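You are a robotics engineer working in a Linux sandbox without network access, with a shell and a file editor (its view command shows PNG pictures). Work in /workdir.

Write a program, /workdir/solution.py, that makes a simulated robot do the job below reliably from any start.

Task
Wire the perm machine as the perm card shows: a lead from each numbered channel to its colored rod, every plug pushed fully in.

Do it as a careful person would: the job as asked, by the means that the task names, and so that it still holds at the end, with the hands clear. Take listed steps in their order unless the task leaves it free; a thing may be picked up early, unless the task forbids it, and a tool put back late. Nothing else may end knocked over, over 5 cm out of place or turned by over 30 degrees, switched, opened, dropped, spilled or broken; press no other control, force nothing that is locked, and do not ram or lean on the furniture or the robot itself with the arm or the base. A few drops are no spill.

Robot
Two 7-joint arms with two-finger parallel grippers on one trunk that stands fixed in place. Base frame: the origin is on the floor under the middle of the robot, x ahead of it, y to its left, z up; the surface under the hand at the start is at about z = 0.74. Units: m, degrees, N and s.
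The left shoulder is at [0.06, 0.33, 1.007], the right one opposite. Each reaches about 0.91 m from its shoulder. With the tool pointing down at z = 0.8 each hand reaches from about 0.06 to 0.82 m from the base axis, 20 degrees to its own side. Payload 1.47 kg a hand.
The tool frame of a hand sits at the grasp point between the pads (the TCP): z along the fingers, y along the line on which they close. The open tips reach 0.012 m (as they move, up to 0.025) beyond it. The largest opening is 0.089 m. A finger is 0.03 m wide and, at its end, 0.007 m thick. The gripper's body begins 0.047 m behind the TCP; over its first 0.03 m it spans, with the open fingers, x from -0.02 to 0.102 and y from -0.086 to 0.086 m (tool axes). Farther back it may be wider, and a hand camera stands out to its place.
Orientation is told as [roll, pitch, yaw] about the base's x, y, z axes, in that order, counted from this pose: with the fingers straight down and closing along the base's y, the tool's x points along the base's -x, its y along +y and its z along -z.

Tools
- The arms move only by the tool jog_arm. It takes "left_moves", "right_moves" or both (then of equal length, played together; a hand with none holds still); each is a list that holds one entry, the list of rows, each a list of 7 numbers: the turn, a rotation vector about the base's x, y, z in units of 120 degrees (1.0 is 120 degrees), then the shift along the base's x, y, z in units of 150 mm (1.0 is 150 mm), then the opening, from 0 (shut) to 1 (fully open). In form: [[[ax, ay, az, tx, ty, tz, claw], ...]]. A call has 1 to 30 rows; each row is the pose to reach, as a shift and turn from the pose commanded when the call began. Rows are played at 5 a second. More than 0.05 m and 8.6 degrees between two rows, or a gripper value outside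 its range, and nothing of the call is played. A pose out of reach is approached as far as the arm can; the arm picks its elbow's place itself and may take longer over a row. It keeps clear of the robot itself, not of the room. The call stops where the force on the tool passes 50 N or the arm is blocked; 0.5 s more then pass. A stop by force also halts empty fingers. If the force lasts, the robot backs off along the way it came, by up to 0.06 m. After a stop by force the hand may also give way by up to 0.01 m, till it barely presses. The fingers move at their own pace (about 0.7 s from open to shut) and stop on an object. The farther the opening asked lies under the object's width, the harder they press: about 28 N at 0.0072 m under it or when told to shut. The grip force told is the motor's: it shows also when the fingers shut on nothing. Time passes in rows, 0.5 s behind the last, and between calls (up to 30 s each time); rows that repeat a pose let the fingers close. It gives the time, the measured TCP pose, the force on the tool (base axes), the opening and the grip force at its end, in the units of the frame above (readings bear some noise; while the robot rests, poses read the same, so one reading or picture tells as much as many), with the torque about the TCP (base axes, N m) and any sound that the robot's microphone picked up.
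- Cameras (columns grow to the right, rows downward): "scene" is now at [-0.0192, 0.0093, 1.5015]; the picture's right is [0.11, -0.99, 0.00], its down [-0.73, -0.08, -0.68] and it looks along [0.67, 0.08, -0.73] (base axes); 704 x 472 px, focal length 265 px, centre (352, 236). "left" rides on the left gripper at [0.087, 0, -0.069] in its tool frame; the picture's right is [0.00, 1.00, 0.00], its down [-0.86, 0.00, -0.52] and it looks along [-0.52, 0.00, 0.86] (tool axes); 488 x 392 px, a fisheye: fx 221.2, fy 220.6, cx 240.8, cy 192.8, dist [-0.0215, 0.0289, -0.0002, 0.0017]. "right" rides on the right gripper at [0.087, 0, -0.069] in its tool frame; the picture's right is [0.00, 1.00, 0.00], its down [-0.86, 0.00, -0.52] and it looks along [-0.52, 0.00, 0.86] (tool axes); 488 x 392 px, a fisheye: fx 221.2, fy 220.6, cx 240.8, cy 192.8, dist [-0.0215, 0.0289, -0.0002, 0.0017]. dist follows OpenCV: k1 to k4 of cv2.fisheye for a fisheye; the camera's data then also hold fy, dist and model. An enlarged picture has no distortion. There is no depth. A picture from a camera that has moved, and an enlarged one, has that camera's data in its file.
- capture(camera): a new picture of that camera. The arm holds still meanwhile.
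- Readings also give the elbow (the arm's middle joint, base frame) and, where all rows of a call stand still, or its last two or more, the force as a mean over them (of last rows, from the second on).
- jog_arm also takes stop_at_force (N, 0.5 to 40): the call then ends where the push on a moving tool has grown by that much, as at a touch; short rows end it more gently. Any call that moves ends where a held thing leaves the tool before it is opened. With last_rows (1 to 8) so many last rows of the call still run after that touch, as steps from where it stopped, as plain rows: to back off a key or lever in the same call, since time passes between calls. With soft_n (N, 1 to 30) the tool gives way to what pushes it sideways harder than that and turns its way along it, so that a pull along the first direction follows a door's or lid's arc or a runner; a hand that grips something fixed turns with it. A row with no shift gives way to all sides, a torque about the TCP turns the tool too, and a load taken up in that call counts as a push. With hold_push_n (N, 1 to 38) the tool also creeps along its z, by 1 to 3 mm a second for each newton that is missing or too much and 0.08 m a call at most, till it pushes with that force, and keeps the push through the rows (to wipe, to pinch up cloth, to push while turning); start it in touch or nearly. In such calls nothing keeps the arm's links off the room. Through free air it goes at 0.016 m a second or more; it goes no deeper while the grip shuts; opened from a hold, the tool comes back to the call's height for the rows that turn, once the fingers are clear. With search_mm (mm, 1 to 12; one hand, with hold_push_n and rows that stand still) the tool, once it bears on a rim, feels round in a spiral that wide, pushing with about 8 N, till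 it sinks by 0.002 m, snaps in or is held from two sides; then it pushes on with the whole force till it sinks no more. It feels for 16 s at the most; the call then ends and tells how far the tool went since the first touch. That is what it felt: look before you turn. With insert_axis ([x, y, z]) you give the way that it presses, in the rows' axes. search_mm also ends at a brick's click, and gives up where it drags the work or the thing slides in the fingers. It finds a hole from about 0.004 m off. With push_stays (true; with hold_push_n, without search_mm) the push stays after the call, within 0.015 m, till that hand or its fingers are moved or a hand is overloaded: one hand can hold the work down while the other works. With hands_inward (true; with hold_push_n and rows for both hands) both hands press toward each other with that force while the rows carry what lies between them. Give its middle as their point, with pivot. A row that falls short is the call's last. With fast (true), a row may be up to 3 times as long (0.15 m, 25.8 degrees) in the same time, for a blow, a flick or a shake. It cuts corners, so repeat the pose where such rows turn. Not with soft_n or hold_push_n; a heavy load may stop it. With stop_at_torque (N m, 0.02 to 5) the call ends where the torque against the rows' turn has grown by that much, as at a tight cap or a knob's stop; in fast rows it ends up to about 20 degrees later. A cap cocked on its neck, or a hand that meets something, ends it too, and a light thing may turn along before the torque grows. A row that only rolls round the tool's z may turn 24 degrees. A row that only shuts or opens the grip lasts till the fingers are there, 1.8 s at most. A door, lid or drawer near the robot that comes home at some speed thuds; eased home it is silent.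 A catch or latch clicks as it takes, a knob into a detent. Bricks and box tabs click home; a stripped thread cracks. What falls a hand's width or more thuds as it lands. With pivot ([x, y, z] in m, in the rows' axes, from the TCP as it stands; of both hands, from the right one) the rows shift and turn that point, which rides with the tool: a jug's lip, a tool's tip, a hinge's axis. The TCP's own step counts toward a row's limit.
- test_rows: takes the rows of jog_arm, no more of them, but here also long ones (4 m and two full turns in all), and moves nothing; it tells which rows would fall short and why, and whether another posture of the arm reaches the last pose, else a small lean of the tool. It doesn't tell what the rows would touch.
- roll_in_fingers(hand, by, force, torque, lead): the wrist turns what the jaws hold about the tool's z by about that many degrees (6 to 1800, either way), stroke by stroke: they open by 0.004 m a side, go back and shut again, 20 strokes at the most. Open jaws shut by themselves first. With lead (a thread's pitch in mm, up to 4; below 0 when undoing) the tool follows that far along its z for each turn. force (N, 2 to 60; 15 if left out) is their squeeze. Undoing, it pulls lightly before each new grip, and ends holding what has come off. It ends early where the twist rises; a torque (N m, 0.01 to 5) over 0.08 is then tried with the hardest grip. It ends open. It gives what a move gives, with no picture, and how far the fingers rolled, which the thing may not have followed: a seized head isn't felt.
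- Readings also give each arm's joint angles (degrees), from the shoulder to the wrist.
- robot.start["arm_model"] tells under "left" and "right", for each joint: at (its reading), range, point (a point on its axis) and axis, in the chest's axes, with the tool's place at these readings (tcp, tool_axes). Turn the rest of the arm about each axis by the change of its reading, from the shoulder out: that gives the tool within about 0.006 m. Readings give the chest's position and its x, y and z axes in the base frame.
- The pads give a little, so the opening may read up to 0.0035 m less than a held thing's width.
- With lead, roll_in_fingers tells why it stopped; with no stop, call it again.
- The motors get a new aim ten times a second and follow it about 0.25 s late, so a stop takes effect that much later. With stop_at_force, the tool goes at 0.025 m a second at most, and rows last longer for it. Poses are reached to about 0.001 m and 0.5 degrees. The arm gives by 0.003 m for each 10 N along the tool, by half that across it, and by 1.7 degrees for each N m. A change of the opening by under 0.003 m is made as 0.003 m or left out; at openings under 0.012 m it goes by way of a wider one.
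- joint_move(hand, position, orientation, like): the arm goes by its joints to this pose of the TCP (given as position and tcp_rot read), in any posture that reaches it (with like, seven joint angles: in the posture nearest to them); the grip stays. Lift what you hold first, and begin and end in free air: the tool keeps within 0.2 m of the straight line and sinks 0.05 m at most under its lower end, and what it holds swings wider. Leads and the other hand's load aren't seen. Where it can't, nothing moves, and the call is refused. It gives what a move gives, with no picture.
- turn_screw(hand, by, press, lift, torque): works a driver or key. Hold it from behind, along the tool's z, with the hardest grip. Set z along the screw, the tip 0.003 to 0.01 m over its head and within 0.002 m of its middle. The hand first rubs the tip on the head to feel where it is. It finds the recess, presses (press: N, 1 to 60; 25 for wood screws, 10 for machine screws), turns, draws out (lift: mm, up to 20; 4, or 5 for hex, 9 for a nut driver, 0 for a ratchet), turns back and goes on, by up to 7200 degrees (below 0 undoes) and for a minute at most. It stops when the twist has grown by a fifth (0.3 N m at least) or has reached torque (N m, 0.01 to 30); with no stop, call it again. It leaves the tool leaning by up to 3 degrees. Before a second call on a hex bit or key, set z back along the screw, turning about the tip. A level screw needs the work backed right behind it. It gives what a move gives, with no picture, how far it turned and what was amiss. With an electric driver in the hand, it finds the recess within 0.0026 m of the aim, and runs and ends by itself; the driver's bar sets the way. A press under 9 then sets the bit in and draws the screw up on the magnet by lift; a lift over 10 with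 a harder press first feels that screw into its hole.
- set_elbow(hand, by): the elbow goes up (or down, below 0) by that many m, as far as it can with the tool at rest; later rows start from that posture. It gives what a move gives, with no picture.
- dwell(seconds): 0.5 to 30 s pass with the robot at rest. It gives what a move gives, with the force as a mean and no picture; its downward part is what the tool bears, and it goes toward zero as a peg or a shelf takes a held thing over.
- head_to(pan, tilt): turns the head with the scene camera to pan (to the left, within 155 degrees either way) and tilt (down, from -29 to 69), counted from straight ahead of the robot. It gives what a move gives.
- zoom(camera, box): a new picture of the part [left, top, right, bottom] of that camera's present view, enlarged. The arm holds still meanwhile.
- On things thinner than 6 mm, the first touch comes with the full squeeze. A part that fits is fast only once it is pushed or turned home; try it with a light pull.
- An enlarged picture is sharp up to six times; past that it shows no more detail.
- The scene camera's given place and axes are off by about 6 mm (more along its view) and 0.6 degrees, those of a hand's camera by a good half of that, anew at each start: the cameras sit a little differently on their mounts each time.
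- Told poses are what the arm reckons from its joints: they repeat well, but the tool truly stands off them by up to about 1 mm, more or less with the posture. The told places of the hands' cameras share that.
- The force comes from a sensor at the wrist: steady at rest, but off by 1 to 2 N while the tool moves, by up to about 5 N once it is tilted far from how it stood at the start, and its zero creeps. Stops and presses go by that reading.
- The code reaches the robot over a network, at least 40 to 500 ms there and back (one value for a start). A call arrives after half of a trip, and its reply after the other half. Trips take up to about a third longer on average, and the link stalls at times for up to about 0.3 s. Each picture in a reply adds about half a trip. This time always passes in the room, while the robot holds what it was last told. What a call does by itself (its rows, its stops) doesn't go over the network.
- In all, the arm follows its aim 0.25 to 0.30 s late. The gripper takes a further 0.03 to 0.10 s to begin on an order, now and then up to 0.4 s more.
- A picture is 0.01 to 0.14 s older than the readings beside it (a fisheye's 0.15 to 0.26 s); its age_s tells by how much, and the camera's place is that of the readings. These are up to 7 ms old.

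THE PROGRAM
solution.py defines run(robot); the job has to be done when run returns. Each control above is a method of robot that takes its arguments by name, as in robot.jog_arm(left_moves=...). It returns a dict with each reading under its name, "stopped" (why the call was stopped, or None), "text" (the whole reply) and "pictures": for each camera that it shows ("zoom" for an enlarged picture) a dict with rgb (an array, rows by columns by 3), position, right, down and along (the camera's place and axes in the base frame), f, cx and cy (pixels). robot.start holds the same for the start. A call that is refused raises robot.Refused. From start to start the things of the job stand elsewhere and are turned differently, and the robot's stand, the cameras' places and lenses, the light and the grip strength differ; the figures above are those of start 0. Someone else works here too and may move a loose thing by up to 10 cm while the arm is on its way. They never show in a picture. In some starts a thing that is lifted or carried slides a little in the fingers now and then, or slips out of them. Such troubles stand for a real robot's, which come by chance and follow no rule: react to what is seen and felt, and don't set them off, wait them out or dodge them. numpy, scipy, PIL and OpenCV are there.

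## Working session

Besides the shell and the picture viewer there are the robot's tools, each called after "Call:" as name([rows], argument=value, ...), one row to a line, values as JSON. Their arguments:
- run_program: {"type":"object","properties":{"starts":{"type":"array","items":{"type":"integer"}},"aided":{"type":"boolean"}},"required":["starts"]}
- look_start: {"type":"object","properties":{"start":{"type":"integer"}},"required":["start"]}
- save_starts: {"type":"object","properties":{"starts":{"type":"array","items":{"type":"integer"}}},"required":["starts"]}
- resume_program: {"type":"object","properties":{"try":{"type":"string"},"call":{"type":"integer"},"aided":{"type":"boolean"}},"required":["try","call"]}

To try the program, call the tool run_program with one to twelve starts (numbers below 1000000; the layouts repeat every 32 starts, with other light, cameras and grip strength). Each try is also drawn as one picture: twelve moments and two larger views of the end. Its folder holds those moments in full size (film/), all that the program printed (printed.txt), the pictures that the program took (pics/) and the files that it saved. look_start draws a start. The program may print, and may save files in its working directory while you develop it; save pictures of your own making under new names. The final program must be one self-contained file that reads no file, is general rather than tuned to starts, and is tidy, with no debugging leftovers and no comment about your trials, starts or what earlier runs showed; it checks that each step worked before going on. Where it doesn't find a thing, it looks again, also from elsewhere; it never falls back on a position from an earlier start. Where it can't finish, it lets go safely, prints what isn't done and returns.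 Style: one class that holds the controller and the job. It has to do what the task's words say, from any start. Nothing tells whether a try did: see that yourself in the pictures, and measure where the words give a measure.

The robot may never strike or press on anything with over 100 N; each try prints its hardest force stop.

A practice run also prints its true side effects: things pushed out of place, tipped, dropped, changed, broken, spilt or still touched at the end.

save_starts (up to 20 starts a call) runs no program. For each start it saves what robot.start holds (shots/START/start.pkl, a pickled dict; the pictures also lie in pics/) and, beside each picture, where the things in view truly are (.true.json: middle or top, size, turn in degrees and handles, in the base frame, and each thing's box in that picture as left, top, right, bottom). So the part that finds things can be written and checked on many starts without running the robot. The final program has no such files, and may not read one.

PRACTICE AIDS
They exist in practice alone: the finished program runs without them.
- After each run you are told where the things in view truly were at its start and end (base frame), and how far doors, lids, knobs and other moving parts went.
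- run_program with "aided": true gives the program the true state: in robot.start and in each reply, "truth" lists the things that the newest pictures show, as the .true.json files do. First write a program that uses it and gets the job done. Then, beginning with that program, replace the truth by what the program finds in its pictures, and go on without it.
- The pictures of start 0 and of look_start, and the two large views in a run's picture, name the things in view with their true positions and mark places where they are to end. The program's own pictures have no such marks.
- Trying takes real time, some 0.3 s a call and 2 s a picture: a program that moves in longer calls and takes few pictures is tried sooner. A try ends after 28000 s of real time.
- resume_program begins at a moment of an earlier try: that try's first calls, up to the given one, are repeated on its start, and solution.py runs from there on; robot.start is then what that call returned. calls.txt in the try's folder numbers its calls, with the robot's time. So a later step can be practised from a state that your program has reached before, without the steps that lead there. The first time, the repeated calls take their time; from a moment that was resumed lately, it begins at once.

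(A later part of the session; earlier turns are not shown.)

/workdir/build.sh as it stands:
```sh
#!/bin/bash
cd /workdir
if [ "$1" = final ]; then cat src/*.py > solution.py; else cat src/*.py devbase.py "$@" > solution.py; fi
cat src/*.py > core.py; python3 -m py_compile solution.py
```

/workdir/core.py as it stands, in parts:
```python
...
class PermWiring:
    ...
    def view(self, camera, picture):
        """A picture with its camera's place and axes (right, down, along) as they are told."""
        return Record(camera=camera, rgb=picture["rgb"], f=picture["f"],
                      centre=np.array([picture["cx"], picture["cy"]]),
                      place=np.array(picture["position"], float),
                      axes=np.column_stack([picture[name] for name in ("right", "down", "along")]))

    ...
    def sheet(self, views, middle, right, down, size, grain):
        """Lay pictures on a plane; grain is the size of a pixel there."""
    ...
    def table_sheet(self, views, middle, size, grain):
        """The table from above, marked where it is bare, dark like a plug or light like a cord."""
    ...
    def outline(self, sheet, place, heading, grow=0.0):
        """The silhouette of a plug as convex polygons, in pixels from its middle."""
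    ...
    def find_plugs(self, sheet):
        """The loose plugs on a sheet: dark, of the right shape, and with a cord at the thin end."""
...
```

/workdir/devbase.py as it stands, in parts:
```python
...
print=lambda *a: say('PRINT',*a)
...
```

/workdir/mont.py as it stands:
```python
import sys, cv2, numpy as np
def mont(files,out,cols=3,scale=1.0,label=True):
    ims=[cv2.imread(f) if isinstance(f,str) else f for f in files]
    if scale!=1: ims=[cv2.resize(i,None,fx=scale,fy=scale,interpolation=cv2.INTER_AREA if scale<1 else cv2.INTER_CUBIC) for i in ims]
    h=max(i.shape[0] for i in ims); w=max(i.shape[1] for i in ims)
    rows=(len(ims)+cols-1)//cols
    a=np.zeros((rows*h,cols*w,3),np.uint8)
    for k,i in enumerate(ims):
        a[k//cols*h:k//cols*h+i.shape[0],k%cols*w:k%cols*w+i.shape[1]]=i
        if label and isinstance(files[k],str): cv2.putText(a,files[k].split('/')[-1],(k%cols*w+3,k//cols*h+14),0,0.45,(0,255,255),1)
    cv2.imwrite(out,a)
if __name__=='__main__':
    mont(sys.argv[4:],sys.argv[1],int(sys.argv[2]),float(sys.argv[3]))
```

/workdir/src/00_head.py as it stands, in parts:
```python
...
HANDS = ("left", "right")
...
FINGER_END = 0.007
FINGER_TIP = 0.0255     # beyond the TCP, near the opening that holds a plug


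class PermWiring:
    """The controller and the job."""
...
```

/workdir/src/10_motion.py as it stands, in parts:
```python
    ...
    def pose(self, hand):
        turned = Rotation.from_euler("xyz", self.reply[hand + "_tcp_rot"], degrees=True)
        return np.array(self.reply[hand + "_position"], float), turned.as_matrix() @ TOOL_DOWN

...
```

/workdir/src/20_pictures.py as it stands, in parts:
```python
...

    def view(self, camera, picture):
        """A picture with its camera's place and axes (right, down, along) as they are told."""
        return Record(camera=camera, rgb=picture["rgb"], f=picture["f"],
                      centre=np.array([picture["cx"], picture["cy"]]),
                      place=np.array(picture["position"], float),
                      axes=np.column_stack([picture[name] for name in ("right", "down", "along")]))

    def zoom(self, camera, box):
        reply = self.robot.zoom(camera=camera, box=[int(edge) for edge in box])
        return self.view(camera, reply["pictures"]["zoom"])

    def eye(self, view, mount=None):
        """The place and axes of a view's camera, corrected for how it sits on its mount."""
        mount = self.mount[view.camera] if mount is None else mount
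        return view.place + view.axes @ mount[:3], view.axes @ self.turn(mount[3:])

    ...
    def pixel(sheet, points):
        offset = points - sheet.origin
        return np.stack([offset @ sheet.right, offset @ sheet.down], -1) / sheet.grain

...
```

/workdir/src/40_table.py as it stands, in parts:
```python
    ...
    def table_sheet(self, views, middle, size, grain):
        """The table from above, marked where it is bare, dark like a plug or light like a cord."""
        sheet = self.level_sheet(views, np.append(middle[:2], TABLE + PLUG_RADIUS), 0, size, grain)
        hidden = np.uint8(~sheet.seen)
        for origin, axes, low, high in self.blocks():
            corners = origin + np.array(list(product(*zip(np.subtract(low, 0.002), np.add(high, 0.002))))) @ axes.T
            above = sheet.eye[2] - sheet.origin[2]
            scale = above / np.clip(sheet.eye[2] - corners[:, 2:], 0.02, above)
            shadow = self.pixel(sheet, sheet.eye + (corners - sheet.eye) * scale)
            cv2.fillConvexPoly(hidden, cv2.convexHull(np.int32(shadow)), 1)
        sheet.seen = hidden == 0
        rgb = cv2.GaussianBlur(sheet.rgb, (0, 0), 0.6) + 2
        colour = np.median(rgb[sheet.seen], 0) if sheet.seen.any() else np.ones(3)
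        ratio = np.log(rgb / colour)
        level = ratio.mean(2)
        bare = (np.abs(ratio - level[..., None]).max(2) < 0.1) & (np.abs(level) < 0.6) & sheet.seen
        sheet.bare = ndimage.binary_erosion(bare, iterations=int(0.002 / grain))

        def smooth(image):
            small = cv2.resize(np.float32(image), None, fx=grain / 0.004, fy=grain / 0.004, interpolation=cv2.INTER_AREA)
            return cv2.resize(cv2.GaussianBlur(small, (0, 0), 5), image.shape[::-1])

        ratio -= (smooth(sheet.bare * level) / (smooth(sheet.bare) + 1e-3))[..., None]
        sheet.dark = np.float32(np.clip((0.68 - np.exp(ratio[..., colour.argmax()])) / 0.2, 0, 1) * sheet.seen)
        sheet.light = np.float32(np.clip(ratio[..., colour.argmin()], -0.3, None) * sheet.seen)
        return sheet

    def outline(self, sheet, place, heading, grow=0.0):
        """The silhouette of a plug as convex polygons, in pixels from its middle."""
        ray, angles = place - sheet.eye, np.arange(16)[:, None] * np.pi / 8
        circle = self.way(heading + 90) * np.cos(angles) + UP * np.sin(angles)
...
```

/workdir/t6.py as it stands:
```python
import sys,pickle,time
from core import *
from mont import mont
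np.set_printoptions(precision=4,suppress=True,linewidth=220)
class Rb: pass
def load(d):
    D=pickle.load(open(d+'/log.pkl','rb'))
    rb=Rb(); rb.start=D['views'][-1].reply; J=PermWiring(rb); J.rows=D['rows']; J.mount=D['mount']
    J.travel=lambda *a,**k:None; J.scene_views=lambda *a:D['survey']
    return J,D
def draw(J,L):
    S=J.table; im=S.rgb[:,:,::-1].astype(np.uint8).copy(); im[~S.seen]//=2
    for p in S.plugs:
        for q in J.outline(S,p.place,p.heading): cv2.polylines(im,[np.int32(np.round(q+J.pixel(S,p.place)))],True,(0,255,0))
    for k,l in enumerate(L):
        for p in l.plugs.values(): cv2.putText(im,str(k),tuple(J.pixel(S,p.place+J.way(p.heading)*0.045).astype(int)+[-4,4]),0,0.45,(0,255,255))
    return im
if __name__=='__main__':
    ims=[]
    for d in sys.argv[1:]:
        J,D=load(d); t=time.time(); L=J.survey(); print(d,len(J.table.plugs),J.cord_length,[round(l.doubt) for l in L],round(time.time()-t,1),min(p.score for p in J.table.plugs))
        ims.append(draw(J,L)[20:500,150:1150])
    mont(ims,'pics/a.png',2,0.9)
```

View /workdir/pics/a.png

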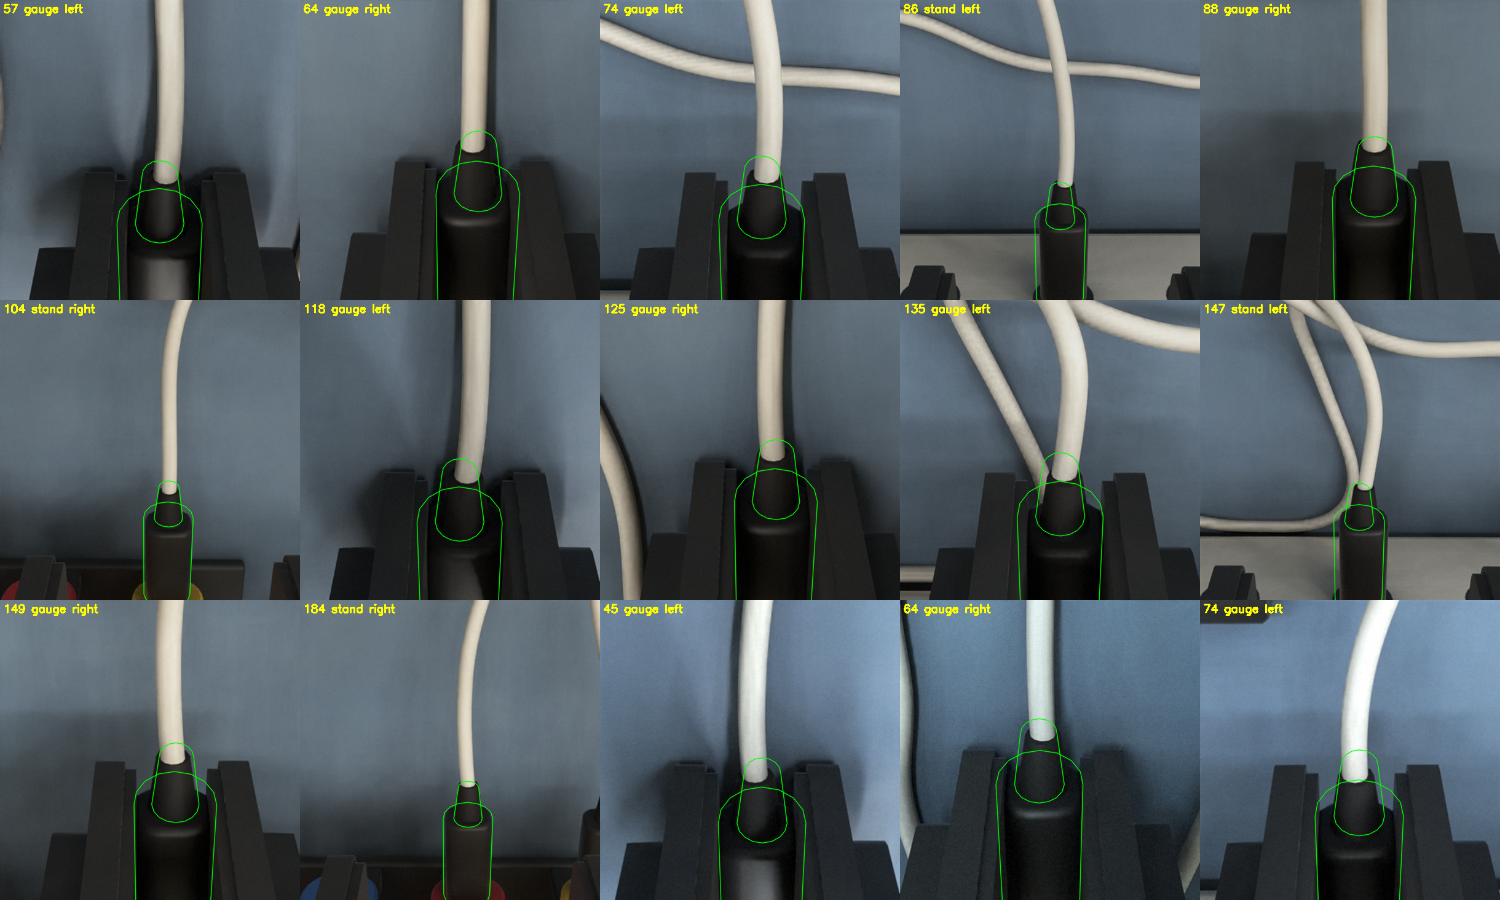

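```bash
cd /workdir && cat > t9.py <<'E'
import sys
from t6 import *
for d in sys.argv[1:]:
    J,D=load(d)
    for v in D['views']:
        if v.camera!='scene':
            J.reply=v.reply; h=v.camera; place,axes=J.pose(h)
            print(v.n,v.caller,h,((v.place-place)@axes*1000).round(2),Rotation.from_matrix(axes.T@v.axes).as_euler('xyz',degrees=True).round(2),round(v.f),v.centre)
E
python3 t9.py runs/022_start8 | tail -17; ls runs/022_start8/pics | tail -5; cat runs/022_start8/pics/$(ls runs/022_start8/pics | grep json | grep -v true| tail -1); sed -n 72,76p runs/022_start8/calls.txt | cut -c1-200
```

```text
41 look_at left [ 87.41  -0.45 -68.2 ] [-31.16  -0.01  89.96] 710 [246.9 272.9]
53 look_at left [ 87.4   -0.81 -68.9 ] [-31.08   0.07  89.97] 710 [246.9 272.9]
57 gauge left [ 87.32  -0.4  -68.65] [-31.13   0.    90.  ] 1147 [248.5 148.6]
60 look_at right [ 86.41  -0.4  -70.15] [-31.13   0.01  90.01] 710 [246.9 272.9]
64 gauge right [ 86.4   -0.79 -69.7 ] [-31.17  -0.05  90.01] 1147 [248.5 148.6]
74 gauge left [ 86.26  -0.65 -68.4 ] [-31.15  -0.02  90.04] 1147 [248.5 148.6]
86 standing_out left [ 86.16  -0.97 -68.5 ] [-31.15  -0.05  89.97] 1029 [247.7 308.4]
88 gauge right [ 87.38  -0.31 -69.65] [-31.15   0.02  89.98] 1147 [248.5 148.6]
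104 standing_out right [ 87.2   -0.41 -70.1 ] [-31.1   -0.05  89.96] 1029 [247.7 308.4]
114 look_at left [ 87.52  -0.51 -68.25] [-31.1   -0.02  89.95] 710 [246.9 272.9]
118 gauge left [ 87.36  -0.45 -68.8 ] [-31.08   0.04  90.  ] 1147 [248.5 148.6]
121 look_at right [ 86.63  -1.27 -69.74] [-31.15   0.07  89.88] 710 [246.9 272.9]
125 gauge right [ 86.2   -0.54 -69.9 ] [-31.16  -0.02  90.01] 1147 [248.5 148.6]
135 gauge left [ 85.98  -0.4  -68.45] [-31.12  -0.03  90.03] 1147 [248.5 148.6]
147 standing_out left [ 86.    -0.64 -68.7 ] [-31.21  -0.    90.01] 1029 [247.7 308.4]
149 gauge right [ 87.    -0.49 -69.9 ] [-31.22  -0.04  89.96] 1147 [248.5 148.6]
184 standing_out right [ 87.23  -0.57 -69.75] [-31.18  -0.08  89.98] 1029 [247.7 308.4]
173_zoom.png
176_zoom.json
176_zoom.png
214_zoom.json
214_zoom.png
{"position": [0.5323, -0.0774, 0.9249], "right": [-0.0055, 1.0, -0.0031], "down": [0.8564, 0.0064, 0.5163], "along": [0.5163, 0.0002, -0.8564], "f": 1028.6, "cx": 247.7, "cy": 308.4, "age_s": 0.213}72 99.6 s jog_arm
73 101.0 s jog_arm
74 101.1 s zoom
75 102.4 s jog_arm
76 104.1 s jog_arm
```

```bash
cd /workdir && ls shots; cat > t9.py <<'E'
import sys,glob
from t6 import *
for d in sorted(glob.glob('shots/*/start.pkl')):
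    s=pickle.load(open(d,'rb')); rb=Rb(); rb.start=s; J=PermWiring(rb)
    o=[]
    for h in HANDS:
        v=J.view(h,s['pictures'][h]); place,axes=J.pose(h)
        o.append((((v.place-place)@axes*1000).round(1),Rotation.from_matrix(axes.T@v.axes).as_euler('xyz',degrees=True).round(1)))
    print(d[6:8],*[x for y in o for x in y], s['left_tcp_rot'])
E
python3 t9.py
```

```text
0
1
10
11
12
13
14
15
2
3
4
5
6
7
8
9
0/ [ 85.7  -0.2 -68.4] [-31.2  -0.1  90. ] [ 87.1  -1.1 -70.1] [-31.1  -0.1  90. ] [0.0, 0.0, 0.0]
1/ [ 85.5  -0.3 -68.5] [-31.2  -0.   90.1] [ 86.9  -1.1 -70. ] [-31.1  -0.   90.1] [0.0, 0.0, 0.0]
10 [ 85.9  -0.8 -68.1] [-31.1  -0.   89.9] [ 87.5  -0.6 -70.1] [-31.1  -0.   89.9] [0.0, 0.0, 0.0]
11 [ 85.8  -0.9 -68.2] [-31.1  -0.   90.1] [ 87.3  -0.7 -69.8] [-31.2   0.   90.1] [0.0, -0.1, 0.0]
12 [ 86.   -1.1 -68.2] [-31.1  -0.   89.9] [ 87.5  -0.3 -69.9] [-31.1  -0.1  90. ] [-0.1, -0.1, 0.0]
13 [ 87.4  -0.6 -68.6] [-31.2   0.   89.9] [ 87.    0.6 -69.7] [-31.2   0.1  90. ] [0.0, 0.0, 0.0]
14 [ 86.8  -1.3 -68.4] [-31.2  -0.   90.1] [ 87.4   0.4 -69.6] [-31.1  -0.1  90. ] [0.0, 0.1, 0.1]
15 [ 86.7  -1.3 -68.4] [-31.1   0.1  90. ] [ 87.7  -0.1 -69.5] [-31.1   0.1  90.1] [0.0, 0.0, 0.0]
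2/ [ 87.9  -0.4 -68.2] [-31.1  -0.   89.9] [ 87.2   1.  -69.7] [-31.2  -0.   90. ] [0.0, 0.0, 0.0]
3/ [ 87.6   1.  -68.2] [-31.   0.  90.] [ 86.2   0.8 -70. ] [-31.1   0.   90. ] [0.0, 0.0, 0.0]
4/ [ 87.2   1.1 -68.4] [-31.   0.  90.] [ 85.6   0.5 -70. ] [-31.1   0.   90. ] [0.0, -0.1, 0.2]
5/ [ 85.7   0.7 -68.2] [-31.1   0.   90. ] [ 86.2  -1.1 -69.8] [-31.2   0.   90.1] [0.0, 0.0, 0.0]
6/ [ 86.8   0.9 -68.5] [-31.2   0.   90. ] [ 86.    0.  -69.7] [-31.2   0.   90. ] [0.0, 0.0, 0.0]
7/ [ 85.6   0.1 -68.4] [-31.2   0.   90.1] [ 86.9  -0.9 -69.8] [-31.2  -0.   90.1] [0.0, 0.1, -0.2]
8/ [ 86.3  -0.9 -68.5] [-31.1  -0.   90. ] [ 87.7  -0.2 -69.7] [-31.1  -0.1  90. ] [0.0, 0.1, 0.0]
9/ [ 87.5  -0.6 -68.5] [-31.1  -0.   90. ] [ 87.2   0.6 -69.7] [-31.1   0.   90. ] [0.0, 0.0, 0.0]
```

```bash
cd /workdir && python3 - <<'E'
import re
p='src/20_pictures.py'; s=open(p).read()
old=s[s.index('    def view(self'):s.index('    def eye(self')]
new='''    def view(self, camera, picture):
        """A picture with its camera's place and axes (right, down, along) as they are told."""
        place = np.array(picture["position"], float)
        if camera in HANDS:
            tcp, axes = self.pose(camera)
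            place = tcp + axes @ HAND_CAMERA
        return Record(camera=camera, rgb=picture["rgb"], f=picture["f"], place=place,
                      centre=np.array([picture["cx"], picture["cy"]]),
                      axes=np.column_stack([picture[name] for name in ("right", "down", "along")]))

    def zoom(self, camera, box):
        self.reply = {**self.reply, **self.robot.zoom(camera=camera, box=[int(edge) for edge in box])}
        return self.view(camera, self.reply["pictures"]["zoom"])

'''
open(p,'w').write(s.replace(old,new))
p='src/00_head.py'; s=open(p).read()
s=s.replace("FINGER_TIP = 0.0255     # beyond the TCP, near the opening that holds a plug\n","FINGER_TIP = 0.0255     # beyond the TCP, near the opening that holds a plug\nHAND_CAMERA = np.array([0.087, 0.0, -0.069])\n")
open(p,'w').write(s)
E
./build.sh; cat > t10.py <<'E'
import sys
from t6 import *
ims=[]
for d in sys.argv[1:]:
    J,D=load(d)
    for v in D['views']:
        if v.caller=='look_at':
            J.reply=v.reply; h=v.camera; place,axes=J.pose(h); J.seated=v.seated
            S=J.table_sheet([v],place,(0.12,0.12),0.0004); P=J.find_plugs(S)
            im=S.rgb[:,:,::-1].astype(np.uint8).copy(); im[~S.seen]//=2
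            dk=np.uint8(np.dstack([S.dark]*3)*255)
            o=[]
            for a in (im,dk):
                a=cv2.resize(a,None,fx=2,fy=2)
                for p in P:
                    for q in J.outline(S,p.place,p.heading): cv2.polylines(a,[np.int32((q+J.pixel(S,p.place)+.25)*2*16)],True,(0,255,0),1,cv2.LINE_AA,4)
                o.append(a[200:400,150:450])
            a=np.vstack(o); cv2.putText(a,f'{v.n} {h}',(5,20),0,0.6,(0,255,255),2); ims.append(a)
mont(ims,'pics/a.png',4,1)
E
python3 t10.py runs/022_start8 runs/022_start1
```

```text
(no output)
```

View /workdir/pics/a.png

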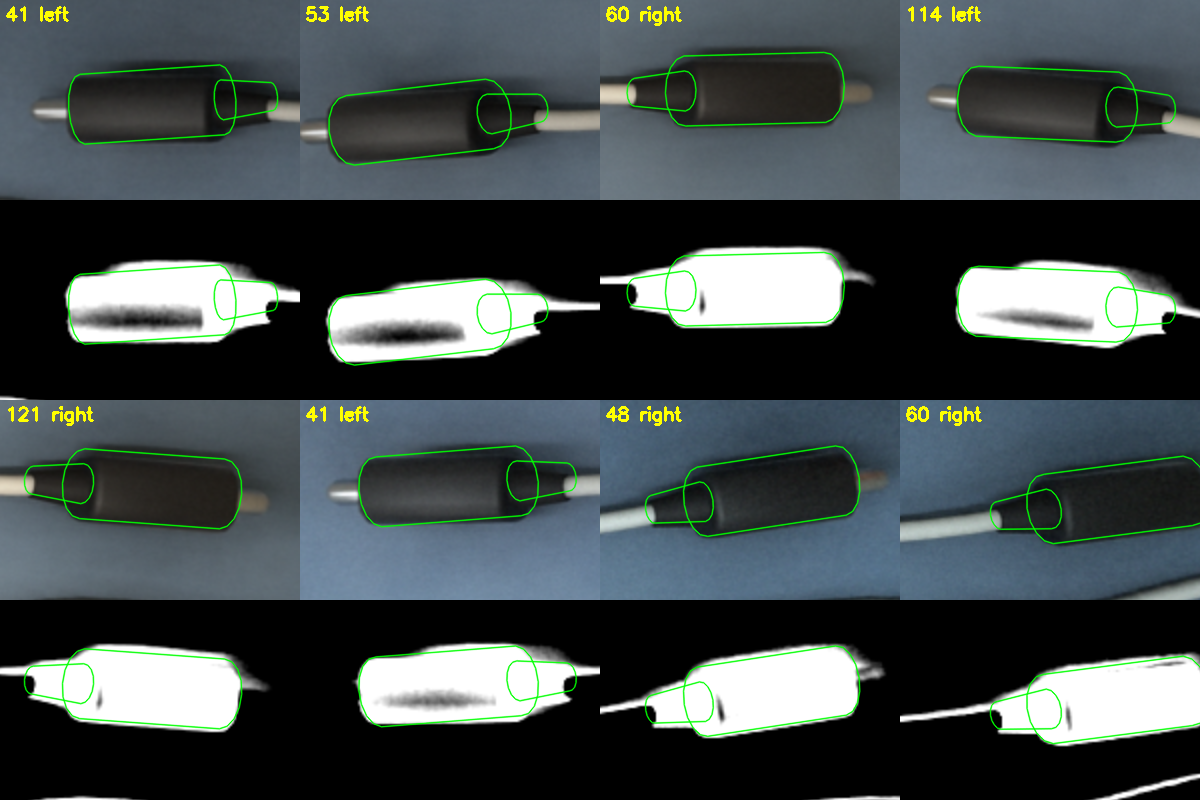

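```bash
cd /workdir && python3 - <<'E'
p='src/40_table.py'; s=open(p).read()
old=s[s.index("        sheet.dark = np.float32("):s.index("        sheet.light =")]
new='''        sheet.dark = np.float32(np.clip((0.68 - np.exp(ratio[..., colour.argmax()])) / 0.2, 0, 1) * sheet.seen)
        if grain < 0.0008 and colour.max() > 1.15 * colour.min():
            # Seen from near, a shadow keeps the table's tint and a plug does not.
            grey = cv2.GaussianBlur(ratio[..., colour.argmin()] - ratio[..., colour.argmax()], (0, 0), 1)
            dim = np.clip((0.9 - np.exp(ratio[..., colour.argmax()])) / 0.2, 0, 1)
            sheet.dark = np.float32(dim * np.clip(2.5 * grey / np.log(colour.max() / colour.min()) - 0.75, 0, 1) * sheet.seen)
'''
open(p,'w').write(s.replace(old,new))
E
./build.sh; python3 t10.py runs/022_start8 runs/022_start1; python3 - <<'E'
import pickle,glob,numpy as np,sys
sys.path.insert(0,'/workdir')
from mont import mont
ims=[]
for k in range(16):
    s=pickle.load(open(f'/workdir/shots/{k}/start.pkl','rb')); ims.append(s['pictures']['scene']['rgb'][60:330,100:600,::-1].copy())
mont(ims,'/workdir/pics/b.png',4,0.75)
E
```

```text
(no output)
```

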